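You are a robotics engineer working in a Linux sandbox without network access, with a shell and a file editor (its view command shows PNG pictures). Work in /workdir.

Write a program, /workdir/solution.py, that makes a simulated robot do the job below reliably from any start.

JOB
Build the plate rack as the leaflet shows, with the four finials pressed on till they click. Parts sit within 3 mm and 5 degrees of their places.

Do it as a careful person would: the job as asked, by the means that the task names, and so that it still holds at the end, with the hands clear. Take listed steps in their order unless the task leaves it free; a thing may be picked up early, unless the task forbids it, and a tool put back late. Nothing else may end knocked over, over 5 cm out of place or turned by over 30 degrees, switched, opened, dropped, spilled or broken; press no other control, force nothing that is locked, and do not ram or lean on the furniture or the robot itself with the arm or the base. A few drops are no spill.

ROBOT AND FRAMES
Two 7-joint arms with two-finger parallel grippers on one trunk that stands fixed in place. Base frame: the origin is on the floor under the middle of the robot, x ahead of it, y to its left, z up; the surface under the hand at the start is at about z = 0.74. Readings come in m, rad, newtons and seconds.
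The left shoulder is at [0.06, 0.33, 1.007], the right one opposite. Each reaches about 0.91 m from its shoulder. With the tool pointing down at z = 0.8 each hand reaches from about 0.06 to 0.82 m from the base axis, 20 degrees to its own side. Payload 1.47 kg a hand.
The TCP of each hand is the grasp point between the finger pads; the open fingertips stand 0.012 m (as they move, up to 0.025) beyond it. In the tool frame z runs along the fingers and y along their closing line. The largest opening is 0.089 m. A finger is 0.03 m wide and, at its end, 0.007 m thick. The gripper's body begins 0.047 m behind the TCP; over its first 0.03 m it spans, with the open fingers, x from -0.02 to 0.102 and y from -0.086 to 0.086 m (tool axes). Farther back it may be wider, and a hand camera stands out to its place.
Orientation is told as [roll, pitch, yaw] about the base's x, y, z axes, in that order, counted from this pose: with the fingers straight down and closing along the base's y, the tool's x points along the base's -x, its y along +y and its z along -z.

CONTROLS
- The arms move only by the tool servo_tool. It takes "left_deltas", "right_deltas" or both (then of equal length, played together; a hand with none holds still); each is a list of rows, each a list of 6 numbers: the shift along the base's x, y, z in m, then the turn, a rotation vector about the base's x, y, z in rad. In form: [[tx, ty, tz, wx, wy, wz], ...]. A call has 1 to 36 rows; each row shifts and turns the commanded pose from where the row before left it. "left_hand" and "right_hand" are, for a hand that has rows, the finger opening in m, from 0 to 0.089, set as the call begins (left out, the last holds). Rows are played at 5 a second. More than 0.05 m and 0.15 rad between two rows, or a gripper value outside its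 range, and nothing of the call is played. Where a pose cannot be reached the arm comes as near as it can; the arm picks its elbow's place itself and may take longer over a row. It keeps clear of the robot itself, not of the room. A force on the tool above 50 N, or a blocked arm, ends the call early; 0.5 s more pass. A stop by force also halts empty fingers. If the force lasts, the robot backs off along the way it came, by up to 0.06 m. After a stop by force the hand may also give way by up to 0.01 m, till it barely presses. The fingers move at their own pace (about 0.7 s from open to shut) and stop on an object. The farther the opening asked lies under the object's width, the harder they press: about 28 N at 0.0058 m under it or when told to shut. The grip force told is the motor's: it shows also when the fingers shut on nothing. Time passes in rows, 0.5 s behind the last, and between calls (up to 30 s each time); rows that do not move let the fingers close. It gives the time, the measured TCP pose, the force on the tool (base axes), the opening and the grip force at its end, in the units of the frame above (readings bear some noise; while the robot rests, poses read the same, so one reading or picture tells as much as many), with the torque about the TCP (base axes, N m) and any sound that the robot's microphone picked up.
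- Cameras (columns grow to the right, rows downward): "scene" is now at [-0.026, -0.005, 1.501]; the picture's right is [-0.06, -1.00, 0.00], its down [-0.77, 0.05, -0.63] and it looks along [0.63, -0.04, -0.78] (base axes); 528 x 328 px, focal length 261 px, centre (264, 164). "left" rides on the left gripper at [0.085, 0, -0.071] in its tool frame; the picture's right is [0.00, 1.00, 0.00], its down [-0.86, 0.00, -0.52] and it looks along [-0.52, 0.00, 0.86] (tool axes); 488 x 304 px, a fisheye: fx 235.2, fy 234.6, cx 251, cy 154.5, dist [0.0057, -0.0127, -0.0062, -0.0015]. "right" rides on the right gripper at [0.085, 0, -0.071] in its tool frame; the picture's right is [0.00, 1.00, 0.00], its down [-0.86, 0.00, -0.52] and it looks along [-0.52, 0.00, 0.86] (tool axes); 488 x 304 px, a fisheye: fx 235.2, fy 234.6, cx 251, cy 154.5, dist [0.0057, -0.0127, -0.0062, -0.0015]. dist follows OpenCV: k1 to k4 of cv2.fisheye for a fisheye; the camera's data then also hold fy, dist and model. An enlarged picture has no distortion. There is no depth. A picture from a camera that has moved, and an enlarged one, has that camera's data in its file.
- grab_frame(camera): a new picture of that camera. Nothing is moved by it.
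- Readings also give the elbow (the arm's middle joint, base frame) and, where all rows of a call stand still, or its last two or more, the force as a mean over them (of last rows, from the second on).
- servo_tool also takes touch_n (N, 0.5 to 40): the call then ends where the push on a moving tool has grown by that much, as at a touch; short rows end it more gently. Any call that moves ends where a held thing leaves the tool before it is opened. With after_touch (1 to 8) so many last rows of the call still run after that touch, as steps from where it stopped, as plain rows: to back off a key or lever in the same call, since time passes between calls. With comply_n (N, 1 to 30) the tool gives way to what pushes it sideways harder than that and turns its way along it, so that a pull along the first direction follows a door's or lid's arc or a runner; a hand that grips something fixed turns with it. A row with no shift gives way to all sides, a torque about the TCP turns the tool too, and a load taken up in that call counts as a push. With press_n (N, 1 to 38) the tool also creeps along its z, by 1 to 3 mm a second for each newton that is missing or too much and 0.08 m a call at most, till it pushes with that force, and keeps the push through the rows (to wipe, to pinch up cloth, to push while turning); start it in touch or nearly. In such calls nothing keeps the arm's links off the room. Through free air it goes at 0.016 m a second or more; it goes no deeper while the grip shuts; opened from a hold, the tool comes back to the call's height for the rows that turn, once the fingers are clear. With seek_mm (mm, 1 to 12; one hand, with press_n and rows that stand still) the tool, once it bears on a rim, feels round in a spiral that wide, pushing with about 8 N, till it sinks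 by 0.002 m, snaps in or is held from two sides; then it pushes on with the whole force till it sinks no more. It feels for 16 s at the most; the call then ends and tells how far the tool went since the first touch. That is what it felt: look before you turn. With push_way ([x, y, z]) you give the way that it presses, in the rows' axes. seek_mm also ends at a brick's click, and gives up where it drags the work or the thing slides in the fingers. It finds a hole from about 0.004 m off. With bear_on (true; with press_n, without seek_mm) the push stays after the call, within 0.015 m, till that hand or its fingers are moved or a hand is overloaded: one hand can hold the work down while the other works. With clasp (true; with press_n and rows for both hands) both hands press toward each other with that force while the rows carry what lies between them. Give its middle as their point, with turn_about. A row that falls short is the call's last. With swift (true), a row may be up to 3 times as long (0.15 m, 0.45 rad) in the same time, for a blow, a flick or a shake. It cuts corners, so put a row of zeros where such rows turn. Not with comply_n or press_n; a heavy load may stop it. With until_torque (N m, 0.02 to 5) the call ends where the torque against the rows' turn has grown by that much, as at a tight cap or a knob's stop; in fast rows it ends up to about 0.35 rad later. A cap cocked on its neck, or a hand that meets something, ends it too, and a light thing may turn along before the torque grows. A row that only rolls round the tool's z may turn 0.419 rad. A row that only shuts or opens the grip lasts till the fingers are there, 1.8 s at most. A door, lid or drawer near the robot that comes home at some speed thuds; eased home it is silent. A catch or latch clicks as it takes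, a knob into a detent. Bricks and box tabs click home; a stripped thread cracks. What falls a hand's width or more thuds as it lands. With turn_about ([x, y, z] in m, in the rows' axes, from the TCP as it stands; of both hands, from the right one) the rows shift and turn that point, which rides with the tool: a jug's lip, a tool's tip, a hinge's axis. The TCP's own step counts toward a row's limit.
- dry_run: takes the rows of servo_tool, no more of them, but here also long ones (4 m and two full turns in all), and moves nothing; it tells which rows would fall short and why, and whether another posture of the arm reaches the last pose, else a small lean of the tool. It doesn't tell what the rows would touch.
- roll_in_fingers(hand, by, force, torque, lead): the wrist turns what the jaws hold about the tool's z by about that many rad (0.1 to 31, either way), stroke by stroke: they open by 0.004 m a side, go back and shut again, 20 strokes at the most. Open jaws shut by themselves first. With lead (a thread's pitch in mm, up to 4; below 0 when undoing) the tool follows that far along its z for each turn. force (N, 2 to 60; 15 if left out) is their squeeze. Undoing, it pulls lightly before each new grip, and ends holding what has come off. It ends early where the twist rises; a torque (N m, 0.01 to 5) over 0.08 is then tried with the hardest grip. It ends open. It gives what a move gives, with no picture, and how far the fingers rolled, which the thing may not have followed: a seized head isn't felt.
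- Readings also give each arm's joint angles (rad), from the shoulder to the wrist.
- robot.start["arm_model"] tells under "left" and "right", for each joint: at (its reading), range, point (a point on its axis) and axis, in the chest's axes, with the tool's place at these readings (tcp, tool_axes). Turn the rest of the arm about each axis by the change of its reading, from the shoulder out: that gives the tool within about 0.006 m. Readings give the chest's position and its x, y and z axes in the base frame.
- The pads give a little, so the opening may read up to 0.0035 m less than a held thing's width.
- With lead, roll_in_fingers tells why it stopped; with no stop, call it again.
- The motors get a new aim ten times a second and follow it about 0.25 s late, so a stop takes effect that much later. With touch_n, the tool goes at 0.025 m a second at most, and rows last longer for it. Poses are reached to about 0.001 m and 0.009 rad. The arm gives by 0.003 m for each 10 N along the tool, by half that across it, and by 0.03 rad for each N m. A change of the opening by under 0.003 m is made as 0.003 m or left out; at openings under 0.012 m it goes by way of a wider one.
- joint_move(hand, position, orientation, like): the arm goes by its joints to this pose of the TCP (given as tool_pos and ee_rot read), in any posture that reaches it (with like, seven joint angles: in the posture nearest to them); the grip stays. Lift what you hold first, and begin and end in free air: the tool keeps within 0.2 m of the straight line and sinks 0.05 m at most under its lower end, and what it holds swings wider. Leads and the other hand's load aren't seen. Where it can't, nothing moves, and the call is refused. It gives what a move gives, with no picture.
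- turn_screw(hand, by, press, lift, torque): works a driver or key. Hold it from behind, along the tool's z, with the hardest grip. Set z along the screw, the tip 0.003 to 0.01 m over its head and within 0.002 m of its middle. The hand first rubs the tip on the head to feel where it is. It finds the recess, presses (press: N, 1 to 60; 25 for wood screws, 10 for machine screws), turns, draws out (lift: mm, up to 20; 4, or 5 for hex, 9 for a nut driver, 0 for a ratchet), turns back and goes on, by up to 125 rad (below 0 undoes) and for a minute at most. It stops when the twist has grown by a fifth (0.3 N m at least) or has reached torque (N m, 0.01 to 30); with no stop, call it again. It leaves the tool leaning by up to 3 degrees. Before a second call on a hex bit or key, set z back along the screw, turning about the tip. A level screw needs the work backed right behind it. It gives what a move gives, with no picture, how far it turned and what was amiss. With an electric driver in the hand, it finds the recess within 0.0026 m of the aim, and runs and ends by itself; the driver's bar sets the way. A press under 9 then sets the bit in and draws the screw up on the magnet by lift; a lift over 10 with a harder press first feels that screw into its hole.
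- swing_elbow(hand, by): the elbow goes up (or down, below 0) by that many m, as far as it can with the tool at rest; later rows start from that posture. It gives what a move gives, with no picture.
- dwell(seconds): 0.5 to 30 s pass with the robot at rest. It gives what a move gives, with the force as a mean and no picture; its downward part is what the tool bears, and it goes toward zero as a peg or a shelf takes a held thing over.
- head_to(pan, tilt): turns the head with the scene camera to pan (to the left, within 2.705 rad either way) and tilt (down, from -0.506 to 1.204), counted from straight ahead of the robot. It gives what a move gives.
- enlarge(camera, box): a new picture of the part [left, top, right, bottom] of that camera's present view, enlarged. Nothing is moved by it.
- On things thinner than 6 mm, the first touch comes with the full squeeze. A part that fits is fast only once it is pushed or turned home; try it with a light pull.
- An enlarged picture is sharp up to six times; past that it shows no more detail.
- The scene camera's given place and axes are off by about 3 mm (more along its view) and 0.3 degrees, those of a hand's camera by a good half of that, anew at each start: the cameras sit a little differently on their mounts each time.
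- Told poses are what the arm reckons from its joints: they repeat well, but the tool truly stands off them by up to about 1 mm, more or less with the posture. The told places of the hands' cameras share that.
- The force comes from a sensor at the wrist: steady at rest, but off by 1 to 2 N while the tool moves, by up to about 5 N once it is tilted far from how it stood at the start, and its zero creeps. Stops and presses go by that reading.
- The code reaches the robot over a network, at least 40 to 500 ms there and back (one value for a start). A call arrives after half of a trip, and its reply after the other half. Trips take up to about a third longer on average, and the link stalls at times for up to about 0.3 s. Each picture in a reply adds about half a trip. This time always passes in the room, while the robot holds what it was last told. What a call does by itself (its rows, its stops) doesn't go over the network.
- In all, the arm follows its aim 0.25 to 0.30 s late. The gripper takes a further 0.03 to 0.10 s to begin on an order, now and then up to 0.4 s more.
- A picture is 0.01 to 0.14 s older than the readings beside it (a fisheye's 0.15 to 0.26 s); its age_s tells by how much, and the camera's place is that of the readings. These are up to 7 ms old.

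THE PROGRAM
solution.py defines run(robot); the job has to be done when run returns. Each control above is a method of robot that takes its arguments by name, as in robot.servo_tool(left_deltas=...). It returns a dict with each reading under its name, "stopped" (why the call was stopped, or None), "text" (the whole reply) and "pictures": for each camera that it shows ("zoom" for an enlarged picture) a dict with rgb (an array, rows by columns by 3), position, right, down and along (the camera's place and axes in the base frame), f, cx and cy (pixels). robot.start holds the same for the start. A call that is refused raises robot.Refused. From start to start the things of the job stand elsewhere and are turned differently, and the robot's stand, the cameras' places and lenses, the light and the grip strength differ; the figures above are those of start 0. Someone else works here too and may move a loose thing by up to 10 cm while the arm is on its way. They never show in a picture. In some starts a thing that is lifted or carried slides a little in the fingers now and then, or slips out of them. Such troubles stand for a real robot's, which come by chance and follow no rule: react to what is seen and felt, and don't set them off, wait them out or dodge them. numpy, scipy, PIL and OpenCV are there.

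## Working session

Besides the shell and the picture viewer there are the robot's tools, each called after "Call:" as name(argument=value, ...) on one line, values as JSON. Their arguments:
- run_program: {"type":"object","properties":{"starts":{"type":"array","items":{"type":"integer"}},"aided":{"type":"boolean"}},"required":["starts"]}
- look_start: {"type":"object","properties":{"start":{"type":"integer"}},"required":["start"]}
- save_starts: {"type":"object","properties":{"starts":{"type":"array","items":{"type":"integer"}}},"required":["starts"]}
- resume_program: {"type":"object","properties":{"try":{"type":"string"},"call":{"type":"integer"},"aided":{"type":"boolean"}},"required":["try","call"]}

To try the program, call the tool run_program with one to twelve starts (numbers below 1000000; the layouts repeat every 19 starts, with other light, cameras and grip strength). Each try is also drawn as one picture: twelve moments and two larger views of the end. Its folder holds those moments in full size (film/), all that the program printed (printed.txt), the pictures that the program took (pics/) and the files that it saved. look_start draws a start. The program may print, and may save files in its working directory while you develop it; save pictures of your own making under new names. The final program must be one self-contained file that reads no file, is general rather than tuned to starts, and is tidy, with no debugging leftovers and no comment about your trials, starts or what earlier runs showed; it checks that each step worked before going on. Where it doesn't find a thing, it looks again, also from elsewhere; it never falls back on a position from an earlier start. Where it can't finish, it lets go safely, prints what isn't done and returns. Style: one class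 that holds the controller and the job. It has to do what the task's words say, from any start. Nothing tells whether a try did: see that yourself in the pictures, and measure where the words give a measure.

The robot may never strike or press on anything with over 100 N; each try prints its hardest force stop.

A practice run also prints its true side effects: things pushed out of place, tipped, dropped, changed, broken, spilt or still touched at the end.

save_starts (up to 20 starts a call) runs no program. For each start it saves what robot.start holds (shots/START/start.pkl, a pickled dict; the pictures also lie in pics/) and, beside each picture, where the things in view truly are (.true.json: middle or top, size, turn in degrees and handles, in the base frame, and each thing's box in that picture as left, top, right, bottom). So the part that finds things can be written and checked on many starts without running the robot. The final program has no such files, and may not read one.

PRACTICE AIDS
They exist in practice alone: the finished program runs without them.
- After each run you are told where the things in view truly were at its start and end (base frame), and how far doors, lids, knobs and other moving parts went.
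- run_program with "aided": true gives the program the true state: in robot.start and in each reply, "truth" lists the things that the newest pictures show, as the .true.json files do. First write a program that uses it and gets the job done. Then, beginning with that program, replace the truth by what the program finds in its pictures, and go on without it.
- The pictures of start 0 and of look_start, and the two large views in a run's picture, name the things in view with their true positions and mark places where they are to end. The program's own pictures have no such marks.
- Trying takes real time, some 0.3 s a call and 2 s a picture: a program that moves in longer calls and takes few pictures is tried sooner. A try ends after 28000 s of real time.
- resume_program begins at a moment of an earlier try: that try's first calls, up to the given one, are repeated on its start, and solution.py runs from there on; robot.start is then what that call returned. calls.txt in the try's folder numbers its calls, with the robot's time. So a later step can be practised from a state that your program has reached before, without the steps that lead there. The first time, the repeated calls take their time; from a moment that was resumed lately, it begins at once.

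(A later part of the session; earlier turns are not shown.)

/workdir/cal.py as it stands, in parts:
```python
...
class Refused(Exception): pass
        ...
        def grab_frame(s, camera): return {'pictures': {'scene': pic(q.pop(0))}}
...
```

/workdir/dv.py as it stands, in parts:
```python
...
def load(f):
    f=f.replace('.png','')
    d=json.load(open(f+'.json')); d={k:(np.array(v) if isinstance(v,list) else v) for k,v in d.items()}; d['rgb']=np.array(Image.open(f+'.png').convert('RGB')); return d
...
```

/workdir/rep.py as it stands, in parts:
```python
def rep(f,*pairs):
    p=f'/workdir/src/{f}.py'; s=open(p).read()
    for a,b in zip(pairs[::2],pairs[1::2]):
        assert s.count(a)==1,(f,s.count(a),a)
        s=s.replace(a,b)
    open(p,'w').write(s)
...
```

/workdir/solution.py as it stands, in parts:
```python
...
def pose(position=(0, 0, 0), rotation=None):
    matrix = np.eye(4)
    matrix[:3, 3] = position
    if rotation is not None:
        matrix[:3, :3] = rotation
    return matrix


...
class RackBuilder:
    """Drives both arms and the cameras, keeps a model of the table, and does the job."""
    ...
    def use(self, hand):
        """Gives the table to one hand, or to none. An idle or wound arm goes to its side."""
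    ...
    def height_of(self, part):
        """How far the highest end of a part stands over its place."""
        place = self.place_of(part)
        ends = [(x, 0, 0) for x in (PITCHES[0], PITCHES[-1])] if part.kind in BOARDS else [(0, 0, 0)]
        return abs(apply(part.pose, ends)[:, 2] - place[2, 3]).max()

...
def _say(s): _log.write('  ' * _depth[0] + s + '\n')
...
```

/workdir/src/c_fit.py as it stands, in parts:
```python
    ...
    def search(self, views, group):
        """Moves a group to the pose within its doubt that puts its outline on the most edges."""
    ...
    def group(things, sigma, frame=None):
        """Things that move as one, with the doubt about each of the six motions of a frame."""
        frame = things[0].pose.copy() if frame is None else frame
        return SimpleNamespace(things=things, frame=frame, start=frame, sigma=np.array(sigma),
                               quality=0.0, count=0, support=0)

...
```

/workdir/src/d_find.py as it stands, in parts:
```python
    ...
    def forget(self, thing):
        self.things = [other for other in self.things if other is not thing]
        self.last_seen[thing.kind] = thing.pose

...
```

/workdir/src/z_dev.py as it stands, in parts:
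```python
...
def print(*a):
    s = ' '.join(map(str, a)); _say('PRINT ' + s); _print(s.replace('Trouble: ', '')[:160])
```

```bash
cd /workdir; sed -n 480,760p src/f_job.py; cat inject7.py; cat src/z_dev.py | head -120; cat stall.py
```

```text
            if left < 0.0008 or load[2] > force or self.clicked:
                return
            # The arm gives sideways under load; this keeps the fingertips on their line.
            wanted = pose(0.0003 * load * (1, 1, 0)) @ raised(goal, left)
            straight = wanted @ inverse(tool) @ self.aim[hand]
            step = min(left + 0.0005, max(2 * sunk, 0.003), stride)
            if self.move(hand, (squared(raised(straight, -step)), max(0.002, step / 5))):
                return
            sunk = tool[2, 3] - self.tool(hand)[2, 3]

    def ease(self, hand):
        """Takes the push off the tool without moving it."""
        if length(self.tool(hand)[:3, 3] - self.aim[hand][:3, 3]) > 0.002:
            self.move(hand, (self.tool(hand), 0.004))

    def tamp(self, part, leave=0.0):
        """Presses on a part's top with the shut fingers until it is that much over its place."""
        place = self.place_of(part)
        top = apply(place, (TURNED[part.kind][-1, 1] + leave) * UP)
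        proud = max(part.pose[2, 3] - place[2, 3] - leave, 0.0)
        ways = sorted(itertools.product(SIDE, (0, 0.1, 0.2, 0.35, 0.5, 0.65), (0, -0.6, 0.6)),
                      key=lambda way: way[1] + 0.6 * (way[0] != self.working))
        for hand, tilt, off in ways:
            axes = tool_axes(bearing(hand, place) + off, tilt)
            edge = -0.0135 if tilt and part.kind == 'dowel' else 0.0
            down = pose(top - axes @ (edge, 0, fingertip(0)), axes)
            over = raised(down, proud + 0.006)
            if (self.can_reach(hand, over) and stretch(hand, over) < 0.62
                    and self.clearance(hand, raised(down, 0.004), 0.0, [part]) > 0.002):
                break
        else:
            raise RuntimeError(f'no hand can press on the {part.kind}')
        self.travel(hand, over, grip=0.0)
        sway = self.sway_of(part) if part.kind == 'dowel' and proud + leave < 0.08 else np.zeros(3)
        free, self.clicked = self.force(hand), False
        self.feel(hand, (down, 0.004), force=3.0)
        down = raised(self.tool(hand), down[2, 3] - self.tool(hand)[2, 3])
        limit = 40 if leave else part.drag + 10
        # The fingers take the top along once it slides under them.
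        if sway.any():
            self.push(hand, raised(self.tool(hand), -0.0018), limit, free)
        # The last press aims well past the seat, so that it ends on the full force or on a click.
        beyond, stride = (0.0, 0.012) if leave else (0.006, 0.005)
        self.push(hand, pose(-sway) @ raised(down, -beyond), limit, free, stride)
        if leave:
            part.drag = np.clip(self.force(hand)[2] - free[2], 10, 30)
        for radius in (0.004, 0.006):
            if not leave and self.is_on_rim(part, self.tool(hand)[2, 3] - down[2, 3]):
                self.stir(hand, radius)
                self.push(hand, raised(down, -beyond), limit, free)
        short = self.tool(hand)[2, 3] - down[2, 3]
        self.ease(hand)
        self.move(hand, (raised(down, 0.012 + short), 0.006))
        part.pose = raised(self.place_of(part), leave + short)

    # ------------------------------------------------------------------ the job

    def open_slots(self, kind):
        filled = [part.slot for part in self.all_of(kind, state='built')]
        return [slot for slot in SLOTS[kind] if slot not in filled]

    def best_way(self, part):
        """The cheapest plan that takes a part, as it lies, to an open slot: (plan, slot) or None."""
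        askew = abs(roll_of(part.pose)) > 0.2 if part.kind in BOARDS else off_kilter(part)
        if askew and part.kind not in ('post', 'dowel'):
            return None
        slots = sorted(self.open_slots(part.kind), key=lambda slot: (slot[1], slot[0]))
        ways = ((self.plan(part, self.base.pose @ pose(slot)), slot) for slot in slots)
        ways = (way for way in ways if way[0])
        if part.kind == 'finial':
            return min(ways, key=lambda way: way[0].cost, default=None)
        return next(ways, None)

    def add_part(self, kind):
        """Takes the handiest part of a kind to an open slot, or does what that needs first."""
        if self.held is not None:
            return self.insert(self.held.slot)
        self.take_stock()
        for part in self.all_of(*SLOTS, state='started'):
            return self.finish(part)
        if length(self.site[:2, 3] - self.base.pose[:2, 3]) > 0.025:
            return self.make_room()
        self.site = self.base.pose

        def rank(part):
            if kind in ('post', 'dowel'):
                return not self.is_on_rack(part), part.state == 'stored', part.pose[:2, 3] @ (1, 0.2)
            way = self.best_way(part)
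            return not self.is_on_rack(part), way[0].cost if way else np.inf

        parts = sorted((part for part in self.all_of(kind) if part.state != 'built'), key=rank)
        if not parts:
            self.lost.discard(kind)
            raise RuntimeError(f'a {kind} is nowhere to be seen')
        for part in parts:
            way = self.best_way(part)
            if way:
                self.pick(part, self.base.pose @ pose(way[1]), way[0])
                return self.insert(way[1])
            if self.shift_aside(part):
                return None
            if self.is_on_rack(part):
                break
        return self.dig_out(parts[0])

    def withdraw(self):
        """Frees the working hand and takes it up, over anything that may stand about unseen."""
        hand = self.working
        if hand is None:
            return
        self.aim[hand] = self.tool(hand)
        if self.held is None and 0.003 < self.opening(hand) < 0.03:
            self.set_grip(hand, self.opening(hand) + 0.004)
        rise = max(self.table + HEADROOM - self.aim[hand][2, 3], 0.03)
        high = self.drawn_in(hand, raised(self.aim[hand], rise))
        try:
            way = self.route(hand, high)
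        except RuntimeError:
            back = self.aim[hand] @ pose(-0.1 * UP)
            self.feel(hand, (back, 0.005), (raised(back, high[2, 3] - back[2, 3]), 0.005), force=6.0)
        else:
            self.move(hand, *[(step, 0.012) for step in way], rest=2)
        self.aim[hand] = self.tool(hand)

    def recover(self):
        """Looks at the table anew after a failed step. A held part gets one more try."""
        self.withdraw()
        self.survey()
        if self.held is not None and (self.held.slot is None or self.unrest):
            self.put_away()

    def persist(self, step, tries=6):
        """Does a step; if it fails, recovers and does it again, in ever more varied ways."""
        for attempt in range(tries):
            self.unrest = 0.4 * max(0, attempt - 1)
            try:
                if attempt:
                    self.recover()
                return step()
            except self.troubles as trouble:
                print(f'Trouble: {trouble}.')
        raise RuntimeError('the same step failed again and again')

    def get_ready(self):
        if self.base is None:
            self.survey()
        self.calibrate()

    def assemble(self):
        for kind, slots in SLOTS.items():
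            for _ in range(2 * len(slots) + 16):
                if self.open_slots(kind):
                    self.persist(lambda: self.add_part(kind))
            if self.open_slots(kind):
                raise RuntimeError(f'a {kind} cannot be brought to its place')
        self.use(None)

    def lay_down(self):
        """Lowers a held part straight down until it rests, and lets go of it."""
        if self.held is not None:
            hand, start = self.held.hand, self.aim[self.held.hand]
            fall = lowest(self.held.kind, self.held.pose) - self.table
            self.feel(hand, (raised(start, -fall - 0.005), 0.005), force=3.0)
            self.let_go(hand, self.held.width + 0.01)
            self.move(hand, (start, 0.012))

    def give_up(self, trouble):
        """Tells what is left to do, and ends with empty hands at the sides."""
        left = ', '.join(f'{kind} x {len(self.open_slots(kind))}' for kind in SLOTS if self.open_slots(kind))
        print(f'The rack is not finished: {trouble}. Still to be fitted: {left or "nothing"}.')
        self.unrest = 1.0
        for step in (self.recover, self.lay_down, lambda: self.use(None)):
            try:
                step()
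            except self.troubles as more:
                print(f'Trouble: {more}.')

    def build(self):
        try:
            for hand in ('right', 'left'):
                self.unfold(hand)
            self.call('head_to', pan=0.0, tilt=0.87)
            self.call('dwell', seconds=0.5)
            for step in (self.get_ready, self.survey, self.make_room):
                self.persist(step)
            self.assemble()
            print(f'The rack is built. Finials heard to click: {self.clicks}.')
        except self.troubles as trouble:
            self.give_up(trouble)


def run(robot):
    RackBuilder(robot).build()


# dev: every second post is measured beside the rack
_align7, _n7 = RackBuilder.align, [0]
def _al7(self, beside):
    if self.held.kind == 'post' and not beside:
        _n7[0] += 1
        beside = _n7[0] % 2 == 0
    return _align7(self, beside=beside)
RackBuilder.align = _al7


# ---- development tracing (not part of the final program)
import time as _time, traceback as _tb, os as _os, pickle as _pk
np.set_printoptions(precision=4, suppress=True, linewidth=200)
_log = open('trace.txt', 'w', buffering=1)
_depth = [0]; _PICKLE = True
_npic = [0]
def _f(a):
    if isinstance(a, SimpleNamespace):
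        if hasattr(a, 'kind'): return f"{a.kind}@{_f(a.pose)}"
        if hasattr(a, 'take'): return f"plan({a.hand} c={a.cost:.2f} o={a.opening:.3f} w={a.width:.3f} take={_f(a.take)})"
        return 'ns'
    if isinstance(a, np.ndarray) and a.shape == (4, 4):
        p = ' '.join(f'{x:.4f}' for x in a[:3, 3])
        if a[2, 2] < -0.05: return f"[{p} h{np.degrees(heading_of(a)):.1f} t{np.degrees(np.arctan2(a[2,0],-a[2,2])):.1f}]"
        return f"[{p} y{np.degrees(yaw_of(a)):.1f} l{np.degrees(lean_of(a)):.1f}]"
    if isinstance(a, (float, np.floating)): return f'{a:.4f}'
    if isinstance(a, (tuple, list)): return '(' + ','.join(map(_f, a)) + ')'
    return str(a) if isinstance(a, (str, int, np.ndarray, type(None))) else type(a).__name__
def _say(s): _log.write('  ' * _depth[0] + s + '\n')
def _trace(name):
    old = getattr(RackBuilder, name)
    def new(self, *a, **k):
        _say(f"{name} {' '.join(map(_f, a))} t={self.now['time']:.0f}")
        if name in ("add_part", "recover") and _depth[0] == 0 and _PICKLE:
            _pk.dump({k: v for k, v in self.__dict__.items() if k not in ('robot', 'skins')}, open(f'st{_ncall[0]:03d}.pkl', 'wb'))
        _depth[0] += 1
        try: r = old(self, *a, **k)
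        finally: _depth[0] -= 1
        if r is not None: _say(f'  ={_f(r)}')
        if name in ('survey', 'calibrate'):
            _say('  things ' + ' '.join(_f(t) for t in self.things if t.state == 'loose' or t.kind in ('base', 'holder')))
        if name == 'calibrate': _say(f"  table {self.table:.4f} mounts { {c: (m * 1000).round(1).tolist() for c, m in self.mount.items()} }")
        return r
    setattr(RackBuilder, name, new)
for _n in _TRACE:
    if hasattr(RackBuilder, _n): _trace(_n)
_call = RackBuilder.call
_ncall = [0]
def _call2(self, control, **k):
    r = _call(self, control, **k)
    h = 'left' if 'left_deltas' in k else 'right' if 'right_deltas' in k else None
    if h:
        extra = [l for l in r['text'].split('\n') if any(w in l for w in ('reach', 'click', 'thud', 'ound'))]
        _say(f"#{_ncall[0]} {h[0]} n{len(k[h + '_deltas'])} {'T%.1f' % k['touch_n'] if 'touch_n' in k else ''} {_f(self.tool(h))} F{self.force(h)} o{self.opening(h)} j{np.round(self.now[h + '_joint angles'][:5], 1).tolist()} {(r['stopped'] or '').replace('stopped in row','STOP').replace(' hand): the force on the tool changed by as much as was asked','touch').split(';')[0]} {' '.join(extra)[:200]}")
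    return r
RackBuilder.call = _call2
_fit = RackBuilder.fit
def _fit2(self, views, groups, *a, **k):
    ms = _fit(self, views, groups, *a, **k)
    tag = ''
    if len(views) <= 3:
        ims = []
        for v in views:
            im = np.clip(v.rgb, 0, 255).astype(np.uint8).copy()
            for m in ms:
                if m.view is v:
                    for u, ok in zip(project(v, apply(m.group.frame, m.local))[0], m.trust * (abs(m.miss) < 1.2)):
                        cv2.circle(im, (int(u[0] * 16), int(u[1] * 16)), 14, (0, 0, 255) if ok > 0.5 else (255, 0, 0), -1, cv2.LINE_AA, 4)
            ims.append(np.pad(im, ((0, 488 - im.shape[0]), (0, 0), (0, 0))))
        _npic[0] += 1; tag = f'ov{_npic[0]:03d}'
        cv2.imwrite(tag + '.jpg', np.hstack(ims)[..., ::-1], [cv2.IMWRITE_JPEG_QUALITY, 88])
    _say(f"fit {tag} " + ' | '.join(f"{g.things[0].kind} q{g.quality:.2f} n{g.count} d{(untwist(inverse(g.start) @ g.frame) * 1000).round(1)}" for g in groups))
    return ms
RackBuilder.fit = _fit2
_stray = RackBuilder.find_stray
def _stray2(self, views, *a):
    if _PICKLE:
        vs = [SimpleNamespace(**{**vars(v), 'maps': {}, 'rgb': np.clip(v.rgb + .5, 0, 255).astype(np.uint8)}) for v in views]
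        _pk.dump((vs, a, _seen, {k: v for k, v in self.__dict__.items() if k not in ('robot', 'skins', 'top', 'lens', 'now', 'bare')}), open(f'fs{_ncall[0]:04d}.pkl', 'wb'))
    return _stray(self, views, *a)
RackBuilder.find_stray = _stray2
_seen = []
_words = set()
def _truth(t):
    m = np.array(t.get('centre') or (0, 0, 0), float)
    if not any(n == t.get('name') and length(m - p) < 0.003 and abs(t['tilt'] - a) < 2 for n, p, a in _seen):
        _seen.append((t.get('name'), m, t['tilt']))
        _say(f"TRUTH {t['name'].split()[-1]} {m} y{t['yaw']:.0f} t{t['tilt']} {t['foot_top_z']}")
class _Robot:
    def __init__(s, r): s._r = r; s.start = r.start; s.Refused = r.Refused
    def __getattr__(s, n):
        f = getattr(s._r, n)
        def g(**k):
            _ncall[0] += 1
            r = f(**k)
            for i, t in enumerate(r.get('truth') or []):
                _truth(t)
            for l in r.get('text', '').split('\n'):
                if 'heard' in l: _say('SOUND ' + l)
                w = l.split(':')[0]
                if w not in _words and len(w) < 40: _words.add(w); _say('WORD ' + l[:150])
            return r
        return g
_run = run
def run(robot):
    t = _time.time()
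    try: _run(_Robot(robot))
    except Exception:
        _say(_tb.format_exc()); print(_tb.format_exc()[-160:])
    print('real', round(_time.time() - t), 'cpu', round(_time.process_time()), 'MB', __import__('resource').getrusage(0).ru_maxrss // 1024)
_print = print
def print(*a):
    s = ' '.join(map(str, a)); _say('PRINT ' + s); _print(s.replace('Trouble: ', '')[:160])
import re,sys
for run in sys.argv[1:]:
    L=open(f'runs/{run}/trace.txt').read().split('\n')
    x=next(i for i,l in enumerate(L) if 'does not go down' in l)
    a=max(i for i in range(x) if L[i].strip().startswith('press_home')); b=next(i for i in range(x,len(L)) if L[i].strip().startswith('pick'))
    print('==',run); cur=''; F=[]
    def flush():
        global cur,F
        if cur: print(cur,' '.join(F[-6:]))
        cur='';F=[]
    for i in range(a,b):
        s=L[i].strip()
        if s.startswith(('tamp','straighten','finish','PRINT')): flush(); cur=re.sub(r' dowel@\[\S+ \S+ (\S+) .*\]',r' \1',s)[:34].split(' t=')[0]
        m=re.match(r'#\d+ (\w) n\d+ \S* *\[(\S+) (\S+) (\S+) h(\S+) t(\S+)\] F\[ *(\S+) +(\S+) +(\S+) *\]',s)
        if m and float(m.group(9))>2.5: F.append(f"{m.group(1)}{1000*float(m.group(4)):.1f}/{float(m.group(9)):.0f}")
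        if s.startswith('sway_of'):
            g=re.search(r'q(\S+) n(\d+) d\[ *(\S+) +(\S+) +(\S+) +(\S+) +(\S+) +(\S+) *\]',L[i+2]); cur+=f' lean({g.group(6)},{g.group(7)})q{g.group(1)}'
    flush()
```

```bash
cd /workdir; python3 - <<'E'
import re
s=open('src/e_plan.py').read()
for name in ('travel','route','can_reach','withdraw','drawn_in'):
    m=re.search(r'\n    def '+name+r'\(.*?(?=\n    def |\n    @|\Z)',s,re.S)
    if m: print(m.group(0))
s=open('src/d_find.py').read()+open('src/d_stray.py').read()+open('src/c_fit.py').read()
for name in ('scout','hanging_group','find_seated','seat_group'):
    m=re.search(r'\n    def '+name+r'\(.*?(?=\n    def |\n    @|\Z)',s,re.S)
    if m: print(m.group(0))
E
grep -n "JOINTS_AT_REST" src/*.py; python3 - <<'E'
import pickle,glob
p=sorted(glob.glob('/workdir/shots/*/start.pkl'))[0]
s=pickle.load(open(p,'rb'))
for j in s['arm_model']['left']['joints'] if 'joints' in s['arm_model']['left'] else s['arm_model']['left']: print(j)
E
```

```text
    def travel(self, hand, goal, grip=None, slack=1.0):
        """Takes a hand to a goal, once the other one is out of the way."""
        self.use(hand)
        self.glide(hand, *self.route(hand, goal, grip), grip=grip, slack=slack)


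    def route(self, hand, goal, opening=None):
        """Tool poses that lead to a goal, by the lowest way over everything in between."""
        start, opening = self.aim[hand], self.opening(hand) if opening is None else opening

        def is_clear(tool):
            need = [min(at_end, squeeze) + flare * (length(tool[:2, 3] - end[:2, 3])
                                                    + 0.1 * abs(heading_of(tool) - heading_of(end)))
                    for end, at_end in ends]
            return self.room(hand, tool, opening) > min(0.02, *need) - 0.001

        ends = [(end, self.room(hand, end, opening)) for end in (start, goal)]
        # In a tight place the hand may have to go along its fingers, or draw its load out lengthwise.
        back, ahead = pose(-0.08 * UP), turn(heading_of(start) * UP)[:, 0]
        exits = [[start], [start, start @ back]]
        exits += [[start, pose(way * ahead) @ start] for way in (-0.12, 0.12, -0.28, 0.28)
                  if self.holds(hand)]
        for (squeeze, flare), entry, out in itertools.product(
                ((0.02, 0.5), (0.001, 0.1)), ([goal], [goal @ back, goal]), exits):
            for level in min(out[-1][2, 3], entry[0][2, 3]) + np.arange(0, 0.36, 0.015):
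                tops = [self.drawn_in(hand, raised(end, level - end[2, 3]))
                        for end in (out[-1], entry[0]) if level > end[2, 3]]
                marks = out + tops + entry
                way = [self.drawn_in(hand, step) for a, b in zip(marks, marks[1:])
                       for step in between(a, b, 0.039)][:-1] + [goal]
                if all(is_clear(tool) for a, b in zip([start] + way, way) for tool in between(a, b, 0.015)):
                    return way
        self.shunned.append((hand, goal))
        raise RuntimeError(f'there is no free way for the {hand} hand')


    def can_reach(self, hand, tool):
        """Whether a pose is in reach, and not like one that has failed."""
        return reachable(hand, tool) and not any(
            hand == other and apart(tool, failed) < 0.02 for other, failed in self.shunned)


    def drawn_in(hand, tool):
        """The pose, brought toward the shoulder until the arm reaches it."""
        tool = tool.copy()
        while stretch(hand, tool) > 0.638:
            tool[:3, 3] -= 0.002 * unit(tool[:3, 3] - SHOULDER[hand])
        return tool


    def scout(self, spot, radius):
        """Views of the ground round a spot: one by the head, and two from hands held high."""
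        points = corners((pose(spot), np.array([radius, radius, 0.02]), True))
        self.use(None)
        views = [self.look('scene', points)]
        hands = sorted(SIDE, key=lambda hand: -length(spot - SHOULDER[hand]))
        along = apply(inverse(self.base.pose), spot)[0]
        for off, hand in itertools.product((0, 0.9, -0.9), hands):
            point, tilt = spot, 0.1
            if self.is_caged(spot):
                # The rails hide the base from all sides but straight above.
                shift = 0.06 * SIDE[hand] * np.sign(self.base.pose[1, 0])
                point, tilt = apply(self.base.pose, (along + shift, 0, 0.03)), 0.55
            tools = (self.vantage(hand, point, off, away, tilt) for away in np.arange(0.26, 0.6, 0.03))
            tool = next((t for t in tools if t is not None and t[2, 3] > self.table + HEADROOM), None)
            if tool is not None and len(views) < 3:
                self.use(hand)
                self.move(hand, *[(step, 0.04) for step in self.route(hand, tool, 0.089)], grip=0.089, rest=3)
                self.aim[hand] = self.tool(hand)
                views.append(self.look(hand, points))
        self.refit(views, self.rack_group(), 0.6)
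        return views


    def hanging_group(self, part, doubt):
        """A dowel in a rail, which may lean in the play of the rail's hole."""
        hinge = raised(self.place_of(part), 0.107)
        return self.group([part], (0.0003, 0.0003, doubt, 0.03, 0.03, FIXED), hinge)


    def find_seated(self, views):
        """Looks for a dowel that stands in an open slot, or nearly. Returns if there is one."""
        for slot in SLOTS['dowel']:
            if not any(part.slot == slot for part in self.all_of('dowel')):
                part = thing_at('dowel', self.base.pose @ pose(slot), 'started')
                part.slot = slot
                self.things.append(part)
                group = self.hanging_group(part, 0.01)
                if self.refit(views, group, 0.65) and group.support >= 2:
                    return True
                self.things.pop()
        return False


    def seat_group(self, part, doubt):
        """A part in its slot, of which only the height is in doubt, and a bar's slope."""
        slope = 5 * doubt if part.kind in BOARDS else 0.003
        return self.group([part], (0.0003, 0.0003, doubt, 0.003, slope, FIXED))

src/a_head.py:22:JOINTS_AT_REST = [-0.9, -0.6, 0.0, 2.35, 0.0, 1.4, -0.4]
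src/b_ctrl.py:138:                          orientation=angles.tolist(), like=JOINTS_AT_REST)
at
range
point
axis
slides
tcp
tool_axes
```

```bash
cd /workdir; python3 - <<'E'
import pickle,glob,numpy as np
p=sorted(glob.glob('/workdir/shots/*/start.pkl'))[0]
s=pickle.load(open(p,'rb'))
print(s['arm_model']['left']['range'])
import re
# distribution of joints 1..5 in the last runs
J=[]
for f in glob.glob('/workdir/runs/03[23]_*/trace.txt'):
    for l in open(f):
        m=re.search(r'#\d+ (\w) n.* j\[(.*?)\]',l)
        if m: J.append([float(x) for x in m.group(2).split(',')])
J=np.array(J); print(len(J)); print(np.percentile(J,[0,1,5,50,95,99,100],axis=0))
E
ls runs/035_start215 | head -20; cat runs/035_start215/printed.txt; tail -5 runs/035_start215/calls.txt | cut -c1-250
```

```text
[[-3.05433, 3.05433], [-2.02458, 2.05949], [-3.05433, 3.05433], [-0.05236, 3.15905], [-3.05433, 3.05433], [-1.65806, 3.10669], [-3.05433, 3.05433]]
5183
[[-2.7 -1.5 -1.7  0.7 -1.5]
 [-1.9 -1.  -0.8  0.9 -0.8]
 [-1.4 -0.7 -0.5  1.1 -0.5]
 [ 0.2  0.3  0.2  1.7 -0.1]
 [ 0.9  0.8  1.4  2.4  0.4]
 [ 1.1  1.   2.3  2.6  1. ]
 [ 2.1  1.5  2.6  2.9  1.9]]
calls.txt
film
film.png
pics
printed.txt
solution.py
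Trouble: the rail in the hand and the rack cannot be made out.
Trouble: the rail in the hand and the rack cannot be made out.
Trouble: a rail is not where it was seen.
Trouble: a dowel slipped out of the fingers.
Trouble: the dowel does not go down.
Trouble: a dowel is nowhere to be seen.
Trouble: the left hand did not reach its place.
Trouble: the left hand did not reach its place.
Trouble: the left hand did not reach its place.
Trouble: the left hand did not reach its place.
Trouble: the left hand did not reach its place.
Trouble: the left hand did not reach its place.
The rack is not finished: the same step failed again and again. Still to be fitted: dowel x 1, strip x 2, finial x 4.
1450 3157.0 s enlarge
1451 3157.5 s enlarge
1452 3158.0 s enlarge
1453 3158.6 s enlarge
1454 3159.1 s enlarge
```

```bash
cd /workdir; grep -n "joint_move" runs/035_start215/calls.txt | tail -12; python3 - <<'E'
import re,glob,numpy as np
J=[]
for f in glob.glob('/workdir/runs/03[23]_*/trace.txt'):
    for l in open(f):
        m=re.search(r'#\d+ (\w) n.*\[0\.2[45]\d+ -?0\.5[56]\d+ 1\.0[45]\d+ .* j\[(.*?)\]',l)
        if m: J.append([float(x) for x in m.group(2).split(',')])
J=np.array(J); d=abs(J-[-0.9,-0.6,0,2.35,0]).max(1); print(len(J), np.histogram(d,[0,.15,.3,.5,.7,1,1.5,5]))
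print(J[(d>0.3)&(abs(J[:,2])<=1)])
E
sed -n 1,60p src/a_head.py
```

```text
23:23 66.8 s joint_move
706:706 1225.3 s joint_move
1035:1035 1862.2 s joint_move
1101:1101 2092.7 s joint_move
1162:1162 2270.8 s joint_move
1170:1170 2298.2 s joint_move
1185:1185 2348.8 s joint_move
1207:1207 2422.5 s joint_move
1215:1215 2450.0 s joint_move
1265:1265 2627.1 s joint_move
1329:1329 2854.9 s joint_move
1401:1401 3041.2 s joint_move
131 (array([38,  5, 18, 27, 26,  6, 11]), array([0.  , 0.15, 0.3 , 0.5 , 0.7 , 1.  , 1.5 , 5.  ]))
[[ 0.1 -0.8 -0.6  2.3 -0.5]
 [ 0.2 -0.9 -0.7  2.3 -0.5]
 [-1.4 -0.7  0.3  2.3  0.2]
 [-1.6 -0.7  0.5  2.3  0.3]
 [-1.6 -0.7  0.5  2.4  0.3]
 [-1.6 -0.7  0.5  2.3  0.3]
 [-1.6 -0.7  0.5  2.3  0.3]
 [-1.8 -0.8  0.6  2.3  0.4]
 [-1.8 -0.8  0.6  2.3  0.4]
 [-1.7 -0.8  0.6  2.3  0.4]
 [-1.7 -0.8  0.6  2.3  0.4]
 [ 0.3 -1.  -0.7  2.3 -0.6]
 [-1.7 -0.8  0.6  2.3  0.4]
 [ 0.3 -1.  -0.7  2.3 -0.6]
 [-1.7 -0.8  0.6  2.3  0.4]
 [-1.7 -0.8  0.6  2.3  0.4]
 [-1.7 -0.8  0.6  2.3  0.4]
 [-0.3 -0.7 -0.4  2.4 -0.3]
 [-0.6 -0.6 -0.2  2.3 -0.1]
 [-0.1 -0.8 -0.6  2.3 -0.4]
 [-0.  -0.8 -0.6  2.3 -0.4]
 [-0.1 -0.8 -0.5  2.3 -0.4]
 [-0.4 -0.7 -0.4  2.3 -0.2]
 [ 0.4 -1.1 -0.8  2.3 -0.7]
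 [-0.4 -0.7 -0.4  2.4 -0.2]
 [-0.4 -0.7 -0.4  2.4 -0.2]
 [-0.6 -0.6 -0.2  2.4 -0.1]
 [-0.4 -0.7 -0.4  2.3 -0.2]
 [-0.6 -0.6 -0.2  2.4 -0.1]
 [-0.3 -0.7 -0.4  2.3 -0.3]
 [-0.3 -0.7 -0.4  2.3 -0.3]
 [-0.6 -0.6 -0.2  2.4 -0.1]
 [-0.3 -0.7 -0.4  2.4 -0.3]
 [-0.6 -0.6 -0.2  2.3 -0.1]
 [-0.5 -0.7 -0.3  2.4 -0.2]
 [-0.4 -0.7 -0.3  2.4 -0.2]
 [-0.4 -0.7 -0.3  2.4 -0.2]
 [-0.4 -0.7 -0.3  2.4 -0.2]
 [-0.4 -0.7 -0.3  2.4 -0.2]
 [-0.4 -0.7 -0.3  2.4 -0.2]
 [-0.5 -0.7 -0.3  2.3 -0.2]
 [-0.4 -0.7 -0.3  2.4 -0.2]
 [-0.4 -0.7 -0.4  2.4 -0.2]
 [-0.1 -0.8 -0.6  2.3 -0.4]
 [-0.3 -0.7 -0.4  2.3 -0.3]
 [-0.6 -0.6 -0.2  2.4 -0.1]
 [-0.3 -0.7 -0.4  2.3 -0.3]
 [-0.6 -0.6 -0.2  2.4 -0.1]
 [-0.3 -0.7 -0.4  2.3 -0.3]
 [-0.6 -0.6 -0.2  2.4 -0.1]
 [-0.2 -0.7 -0.5  2.3 -0.3]
 [-0.3 -0.7 -0.4  2.3 -0.2]
 [-0.2 -0.7 -0.5  2.3 -0.3]
 [-0.2 -0.7 -0.5  2.3 -0.3]
 [-0.2 -0.7 -0.5  2.3 -0.3]
 [-0.2 -0.7 -0.5  2.3 -0.3]
 [-0.2 -0.7 -0.5  2.3 -0.3]
 [-0.2 -0.7 -0.5  2.3 -0.3]
 [-0.6 -0.6 -0.2  2.4 -0.1]
 [-0.6 -0.6 -0.2  2.3 -0.1]
 [-0.6 -0.6 -0.2  2.4 -0.1]
 [-0.6 -0.6 -0.2  2.4 -0.1]
 [-0.6 -0.6 -0.2  2.4 -0.1]
 [-0.6 -0.6 -0.2  2.3 -0.1]
 [ 0.2 -0.9 -0.7  2.3 -0.6]
 [-1.4 -0.7  0.4  2.3  0.2]
 [-0.  -0.8 -0.6  2.3 -0.4]
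 [ 0.  -0.8 -0.6  2.3 -0.4]
 [-0.4 -0.7 -0.3  2.4 -0.2]
 [-0.4 -0.7 -0.3  2.3 -0.2]
 [-0.4 -0.7 -0.3  2.4 -0.2]
 [-0.3 -0.7 -0.4  2.3 -0.3]
 [-0.4 -0.7 -0.4  2.4 -0.2]
 [-0.4 -0.7 -0.4  2.4 -0.2]
 [-0.3 -0.7 -0.4  2.3 -0.3]
 [-0.3 -0.7 -0.4  2.3 -0.3]
 [-0.2 -0.7 -0.5  2.3 -0.3]]
"""Builds the plate rack: posts, rails, dowels, cap strips and finials, in the leaflet's order.

The head camera finds the parts. Their outlines are then fitted in close pictures, before each
grasp, in the hand and against the rack. Every step is felt, checked, and repeated if it failed.
Lengths are in metres. A pose is a 4x4 matrix in the robot's base frame; a part's own frame has
its origin in the middle of its underside, z up and x along its length.
"""
import contextlib
import functools
import itertools
from types import SimpleNamespace

import cv2
import numpy as np
from scipy.spatial.transform import Rotation

TABLE = 0.74
UP = np.array([0.0, 0.0, 1.0])
SIDE = {'left': 1, 'right': -1}
SHOULDER = {hand: np.array([0.06, 0.33 * side, 1.007]) for hand, side in SIDE.items()}
TOOL_AT_REST = np.diag([-1.0, 1.0, -1.0])
JOINTS_AT_REST = [-0.9, -0.6, 0.0, 2.35, 0.0, 1.4, -0.4]
# Above this height over the table nothing stands, not even a dowel on top of the rack.
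HEADROOM = 0.27
# For each solid of a hand: how finely its surface is sampled, and the room that it is given.
HAND_MESH = np.array([6, 6, 6, 6, 10, 10, 11, 11, 13, 20, 11, 11, 11]) / 1000
HAND_ROOM = np.array([0, 0, 0, 0, 0, 0, 2, 2, 5, 5, 2, 5, 5]) / 1000

# Boards: length, width, thickness, then their holes and the holes' chamfer.
BORE = 0.0067
PITCHES = (-0.125, -0.075, -0.025, 0.025, 0.075, 0.125)
ROWS = (-0.05, 0.05)
BOARDS = {
    'base': ((0.29, 0.144, 0.022), list(itertools.product(PITCHES, ROWS)), 0.002),
    'rail': ((0.29, 0.028, 0.016), [(x, 0.0) for x in PITCHES], 0.0015),
    'strip': ((0.29, 0.028, 0.008), [(-0.125, 0.0), (0.125, 0.0)], 0.0015),
    'holder': ((0.19, 0.15, 0.026), [], 0.0),
    'batten': ((0.226, 0.016, 0.012), [], 0.0),
    'leaflet': ((0.44, 0.01, 0.31), [], 0.0),
}
# Turned parts: radius and height along the profile, from the foot up.
TURNED = {kind: np.array(profile) / 1000 for kind, profile in {
    'dowel': [(4.85, 0), (6.35, 1.5), (6.35, 113.5), (4.85, 115)],
    'post': [(4.85, 0), (6.35, 1.5), (6.35, 14), (12, 14), (12, 33), (9.35, 38), (11.2, 56.5),
             (9.35, 75), (12, 80), (12, 99), (6.35, 99), (6.35, 130.5), (4.85, 132)],
    'finial': [(11.2, 0), (11.2, 10), (12.3, 14.5), (11.5, 21), (7.4, 27), (0.5, 30)],
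}.items()}
# The same as stacks of cylinders (radius, from, to), for clearance and for what hides what.
STACKS = {
    'dowel': [(0.00635, 0.0, 0.115)],
    'post': [(0.00635, 0.0, 0.132), (0.012, 0.014, 0.033), (0.01, 0.033, 0.08),
             (0.012, 0.08, 0.099)],
    'finial': [(0.011, 0.0, 0.022), (0.0075, 0.022, 0.027)],
}
WIDTH = {'post': 0.0127, 'dowel': 0.0127, 'finial': 0.0246, 'rail': 0.028, 'strip': 0.028}
THINNEST = {'post': 0.008, 'dowel': 0.00635, 'finial': 0.01, 'rail': 0.008, 'strip': 0.004}
REVERSIBLE = ('dowel', 'rail', 'strip')
# Where a turned part can be gripped from the side: height, width, cost, angles to its axis.
SIDE_GRIPS = {
    'dowel': [(level, 0.0127, cost, (0.8, 1.1, 1.3, 1.57)) for level, cost in
```

```bash
cd /workdir; sed -n '1195,1454p' runs/035_start215/calls.txt | awk '{printf "%s:%s%s ", $1, substr($4,1,2), "(" int($2) ")"} END {print ""}' | fold -w 220; ls runs/035_start215/pics | tail -30 | tr '\n' ' '; cat res215.py | head -30
```

```text
1195:se(2382) 1196:en(2383) 1197:se(2389) 1198:en(2389) 1199:se(2395) 1200:se(2399) 1201:en(2400) 1202:se(2405) 1203:en(2406) 1204:se(2412) 1205:en(2412) 1206:se(2418) 1207:jo(2422) 1208:se(2427) 1209:en(2427) 1210:se(24
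33) 1211:en(2433) 1212:se(2439) 1213:en(2439) 1214:se(2445) 1215:jo(2450) 1216:se(2454) 1217:en(2454) 1218:se(2464) 1219:en(2464) 1220:se(2469) 1221:en(2470) 1222:se(2475) 1223:se(2479) 1224:en(2479) 1225:se(2487) 1226:e
n(2487) 1227:se(2494) 1228:en(2494) 1229:se(2500) 1230:se(2505) 1231:en(2505) 1232:se(2514) 1233:en(2514) 1234:se(2520) 1235:en(2520) 1236:se(2526) 1237:se(2531) 1238:en(2531) 1239:se(2540) 1240:en(2541) 1241:se(2547) 12
42:en(2547) 1243:se(2554) 1244:se(2558) 1245:en(2558) 1246:se(2566) 1247:en(2566) 1248:se(2572) 1249:en(2572) 1250:se(2577) 1251:se(2581) 1252:en(2582) 1253:se(2587) 1254:en(2587) 1255:se(2593) 1256:en(2593) 1257:se(2599
) 1258:se(2604) 1259:en(2604) 1260:se(2610) 1261:en(2610) 1262:se(2616) 1263:en(2617) 1264:se(2622) 1265:jo(2627) 1266:se(2631) 1267:en(2632) 1268:se(2637) 1269:en(2638) 1270:se(2644) 1271:en(2644) 1272:se(2650) 1273:se(
2654) 1274:en(2655) 1275:se(2661) 1276:en(2661) 1277:se(2667) 1278:en(2667) 1279:se(2673) 1280:se(2678) 1281:en(2678) 1282:se(2687) 1283:en(2687) 1284:se(2692) 1285:en(2693) 1286:se(2698) 1287:se(2702) 1288:en(2702) 1289
:se(2711) 1290:en(2711) 1291:se(2717) 1292:en(2718) 1293:se(2724) 1294:se(2729) 1295:en(2729) 1296:se(2738) 1297:en(2738) 1298:se(2744) 1299:en(2744) 1300:se(2750) 1301:se(2755) 1302:en(2755) 1303:se(2764) 1304:en(2765) 
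1305:se(2771) 1306:en(2772) 1307:se(2778) 1308:se(2782) 1309:en(2782) 1310:se(2790) 1311:en(2790) 1312:se(2796) 1313:en(2796) 1314:se(2802) 1315:se(2806) 1316:en(2806) 1317:se(2813) 1318:en(2814) 1319:se(2820) 1320:en(28
20) 1321:se(2826) 1322:se(2831) 1323:en(2831) 1324:se(2837) 1325:en(2838) 1326:se(2844) 1327:en(2844) 1328:se(2850) 1329:jo(2854) 1330:se(2859) 1331:en(2859) 1332:se(2865) 1333:en(2866) 1334:se(2872) 1335:en(2872) 1336:s
e(2878) 1337:se(2882) 1338:en(2883) 1339:se(2888) 1340:en(2889) 1341:se(2895) 1342:en(2895) 1343:se(2901) 1344:se(2906) 1345:en(2906) 1346:se(2912) 1347:se(2916) 1348:se(2918) 1349:se(2919) 1350:se(2923) 1351:se(2927) 13
52:gr(2927) 1353:en(2928) 1354:en(2928) 1355:en(2929) 1356:en(2929) 1357:en(2930) 1358:en(2930) 1359:en(2934) 1360:se(2940) 1361:en(2941) 1362:se(2946) 1363:se(2951) 1364:en(2951) 1365:se(2957) 1366:se(2962) 1367:se(2963
) 1368:se(2965) 1369:se(2968) 1370:se(2972) 1371:gr(2973) 1372:en(2973) 1373:en(2974) 1374:en(2974) 1375:en(2975) 1376:en(2975) 1377:en(2976) 1378:en(2979) 1379:se(2985) 1380:en(2986) 1381:se(2991) 1382:se(2996) 1383:en(
2996) 1384:se(3002) 1385:se(3007) 1386:se(3008) 1387:se(3010) 1388:se(3013) 1389:se(3017) 1390:gr(3017) 1391:en(3018) 1392:en(3018) 1393:en(3019) 1394:en(3019) 1395:en(3020) 1396:en(3021) 1397:en(3024) 1398:se(3030) 1399
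:en(3031) 1400:se(3037) 1401:jo(3041) 1402:se(3045) 1403:en(3046) 1404:se(3051) 1405:se(3056) 1406:se(3057) 1407:se(3059) 1408:se(3062) 1409:se(3066) 1410:gr(3066) 1411:en(3067) 1412:en(3067) 1413:en(3068) 1414:en(3068) 
1415:en(3069) 1416:en(3069) 1417:en(3073) 1418:se(3079) 1419:en(3079) 1420:se(3085) 1421:se(3090) 1422:en(3090) 1423:se(3096) 1424:se(3101) 1425:se(3102) 1426:se(3104) 1427:se(3107) 1428:se(3111) 1429:gr(3111) 1430:en(31
12) 1431:en(3112) 1432:en(3113) 1433:en(3113) 1434:en(3114) 1435:en(3114) 1436:en(3118) 1437:se(3124) 1438:en(3124) 1439:se(3130) 1440:se(3135) 1441:en(3135) 1442:se(3141) 1443:se(3145) 1444:se(3147) 1445:se(3148) 1446:s
e(3151) 1447:se(3155) 1448:gr(3156) 1449:en(3156) 1450:en(3157) 1451:en(3157) 1452:en(3158) 1453:en(3158) 1454:en(3159) 
851_zoom.json 851_zoom.png 859_zoom.json 859_zoom.png 860_zoom.json 860_zoom.png 865_zoom.json 865_zoom.png 868_zoom.json 868_zoom.png 874_zoom.json 874_zoom.png 875_zoom.json 875_zoom.png 877_zoom.json 877_zoom.png 878_zoom.json 878_zoom.png 915_zoom.json 915_zoom.png 916_zoom.json 916_zoom.png 939_zoom.json 939_zoom.png 940_zoom.json 940_zoom.png 975_zoom.json 975_zoom.png 976_zoom.json 976_zoom.png 

def _run(robot):
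    r = robot.dwell(seconds=0.5)
    pics = {c: robot.grab_frame(camera=c)['pictures'][c] for c in ('scene', 'left', 'right')}
    S = RackBuilder(SimpleNamespace(start=dict(r, pictures=pics), Refused=robot.Refused)); S.robot = robot
    for h in SIDE: _say(f"{h} joints {r[h + '_joint angles']} elbow {r[h + '_elbow']} tool {_f(S.tool(h))}")
    if r['time'] > 2000:
        for k in range(3):
            S.unfold('left'); _say(f"unfold {S.now['left_joint angles']} {S.now['left_elbow']} {_f(S.tool('left'))} {S.now['text'][:300]}")
        return
    B = upright((0.601, 0.081, 0.74), np.radians(91))
    S.base = thing_at('base', B, 'built'); rack = []
    for kind in ('post', 'rail', 'dowel'):
        for slot in SLOTS[kind]:
            t = thing_at(kind, B @ pose(slot), 'built'); t.slot = slot; rack.append(t)
    d = min((t for t in rack if t.kind == 'dowel'), key=lambda t: length(t.pose[:2, 3] - (0.551, 0.155)))
    d.pose, d.state = raised(d.pose, 0.013), 'started'
    S.things = [S.base] + rack
    S.survey(); S.things = [t for t in S.things if t.state != 'stored']; keep = S.things
    S.calibrate(); S.things = keep
    for t in rack: t.pose = raised(S.place_of(t), 0.013 * (t is d))
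    S.site = S.base.pose; S.survey()
    _pk.dump({k: v for k, v in S.__dict__.items() if k not in ('robot', 'skins', 'troubles')}, open('state.pkl', 'wb'))
    S.things = [t for t in S.things if t is not d]
    views = S.scout(S.base.pose[:3, 3] + 0.02 * UP, 0.2)
    _say(f'SEATED {S.find_seated(views)} {_f(S.things[-1])}')
    if len(S.all_of('dowel')) < 8: S.things.append(d)
    S.finish(S.all_of('dowel', state='started')[0])
    S.use(None); S.survey()
```

```bash
cd /workdir; cat rep.py; cat build.py; cat > ed27.py <<'E'
from rep import rep
rep('f_job', """        proud = max(part.pose[2, 3] - place[2, 3] - leave, 0.0)
""", """        # A dowel that looks seated may still stand on the rim of the base's hole.
        proud = max(part.pose[2, 3] - place[2, 3], 0.014 * (part.kind == 'dowel'), leave) - leave
""")
E
python3 ed27.py
cat > inject8.py <<'E'


# dev: dowels are steered onto the rim; some are then given up or forgotten; the run stops after the dowels
_sway8, _tamp8, _stir8 = RackBuilder.sway_of, RackBuilder.tamp, RackBuilder.stir
_st8 = dict(first=set(), spoil=False, stalls=0, skip=False, rng=np.random.default_rng())
def _s8(self, part):
    s = _sway8(self, part)
    if _st8['spoil']:
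        _st8['spoil'] = False
        a = _st8['rng'].uniform(0, 2 * np.pi)
        s = s + 0.0024 * np.array([np.cos(a), np.sin(a), 0])
        _say(f'INJECT sway {s}')
    return s
def _r8(self, hand, radius):
    if _st8['skip']: return None
    return _stir8(self, hand, radius)
def _t8(self, part, leave=0.0):
    first = part.kind == 'dowel' and not leave and part.slot not in _st8['first']
    if first:
        _st8['first'].add(part.slot); _st8['spoil'] = True
        _st8['skip'] = _st8['stalls'] in (1, 3)
    _n = [0]
    rim = self.is_on_rim
    def counting(p, short):
        r = rim(p, short); _n[0] += r; return r
    self.is_on_rim = counting
    try: _tamp8(self, part, leave)
    finally: del self.is_on_rim
    skip, _st8['skip'] = _st8['skip'], False
    if first and _n[0]:
        _st8['stalls'] += 1
        _say(f"STALL {_st8['stalls']} now {self.height_of(part):.4f}")
        if skip:
            if _st8['stalls'] == 4: self.forget(part)
            raise RuntimeError('injected stall')
RackBuilder.sway_of, RackBuilder.tamp, RackBuilder.stir = _s8, _t8, _r8
_add8 = RackBuilder.add_part
def _a8(self, kind):
    if kind == 'strip':
        self.use(None); self.robot.grab_frame(camera='scene')
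        raise KeyError('stop after the dowels')
    return _add8(self, kind)
RackBuilder.add_part = _a8
E
python3 build.py dev inject8.py; grep -n "_TRACE =" solution.py; python3 - <<'E'
import re
s=''.join(open('/workdir/src/'+f).read() for f in ('d_find.py','d_stray.py','c_fit.py','e_plan.py'))
for name in ('forget','take_stock','hunt','survey'):
    m=re.search(r'\n    def '+name+r'\(.*?(?=\n    def |\n    @|\Z)',s,re.S)
    if m: print(m.group(0))
E
```

```text
def rep(f,*pairs):
    p=f'/workdir/src/{f}.py'; s=open(p).read()
    for a,b in zip(pairs[::2],pairs[1::2]):
        assert s.count(a)==1,(f,s.count(a),a)
        s=s.replace(a,b)
    open(p,'w').write(s)
def cut(f,start,end,new):
    p=f'/workdir/src/{f}.py'; s=open(p).read()
    a=s.index(start); b=s.index(end,a+1) if end else len(s)
    open(p,'w').write(s[:a]+new+s[b:])
import sys
s=''.join(open(f'src/{n}.py').read() for n in ('a_head','b_ctrl','c_fit','d_find','d_stray','e_plan','f_job'))
if len(sys.argv)>1:
    s+="\n_TRACE='survey calibrate make_room choose_site slide_base pick set_down shift_aside put_away dig_out poke lay_flat nudge nudge_way align insert add_part recover check_part check_seat tamp press_home sway_of stir find_seated finish straighten settle inspect scout hunt find_stray'.split()\n"+open('src/z_dev.py').read()
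    for f in sys.argv[2:]: s+=open(f).read()
open('solution.py','w').write(s)
compile(s,'solution.py','exec')

    def forget(self, thing):
        self.things = [other for other in self.things if other is not thing]
        self.last_seen[thing.kind] = thing.pose


    def take_stock(self):
        """Hunts for the missing parts; one that is not found waits until its turn has come."""
        for kind, slots in SLOTS.items():
            while len(self.all_of(kind)) < len(slots) and kind not in self.lost:
                if not self.hunt(kind):
                    self.lost.add(kind)

    # ------------------------------------------------------------------ fitting outlines


    def hunt(self, kind):
        """Searches the table for a missing part, and measures it. Returns if it was found."""
        for spot in self.likely_spots(kind):
            views = self.scout(spot, 0.2)
            if kind == 'dowel' and self.find_seated(views):
                return True
            part = self.find_stray(views, kind, spot, 0.25, 0.55)
            if part is not None:
                spot, radius = centre_of(part), 0.17 if kind in BOARDS else 0.04 + middle_of(kind)[2]
                views = self.scout(spot, radius)
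                part = self.find_stray(views, kind, spot, radius, 0.65)
            if part is not None:
                self.things.append(part)
                self.settle(part, views)
                return True
        return False


    def survey(self):
        """Looks over the whole table with the head camera, both arms aside."""
        self.use(None)
        self.lens['scene'] = self.robot.grab_frame(camera='scene')['pictures']['scene']
        views = [self.view_of('scene', self.lens['scene'])]
        for near, far in ((0.3, 0.62), (0.56, 0.98)):
            for middle in (0.42, 0.0, -0.42):
                views.append(self.look('scene', [(x, middle + y, self.table)
                                                 for x in (near, far) for y in (-0.23, 0.23)]))
        top = self.top_view(views)
        top.views = views[1:]
        self.top = top
        self.map_table(top)
        if self.base is None or not self.refit(top.views, self.rack_group(0.005)):
            self.find_base(top)
        self.check_known(top.views)
        if self.site is None:
            self.find_missing(top)
```

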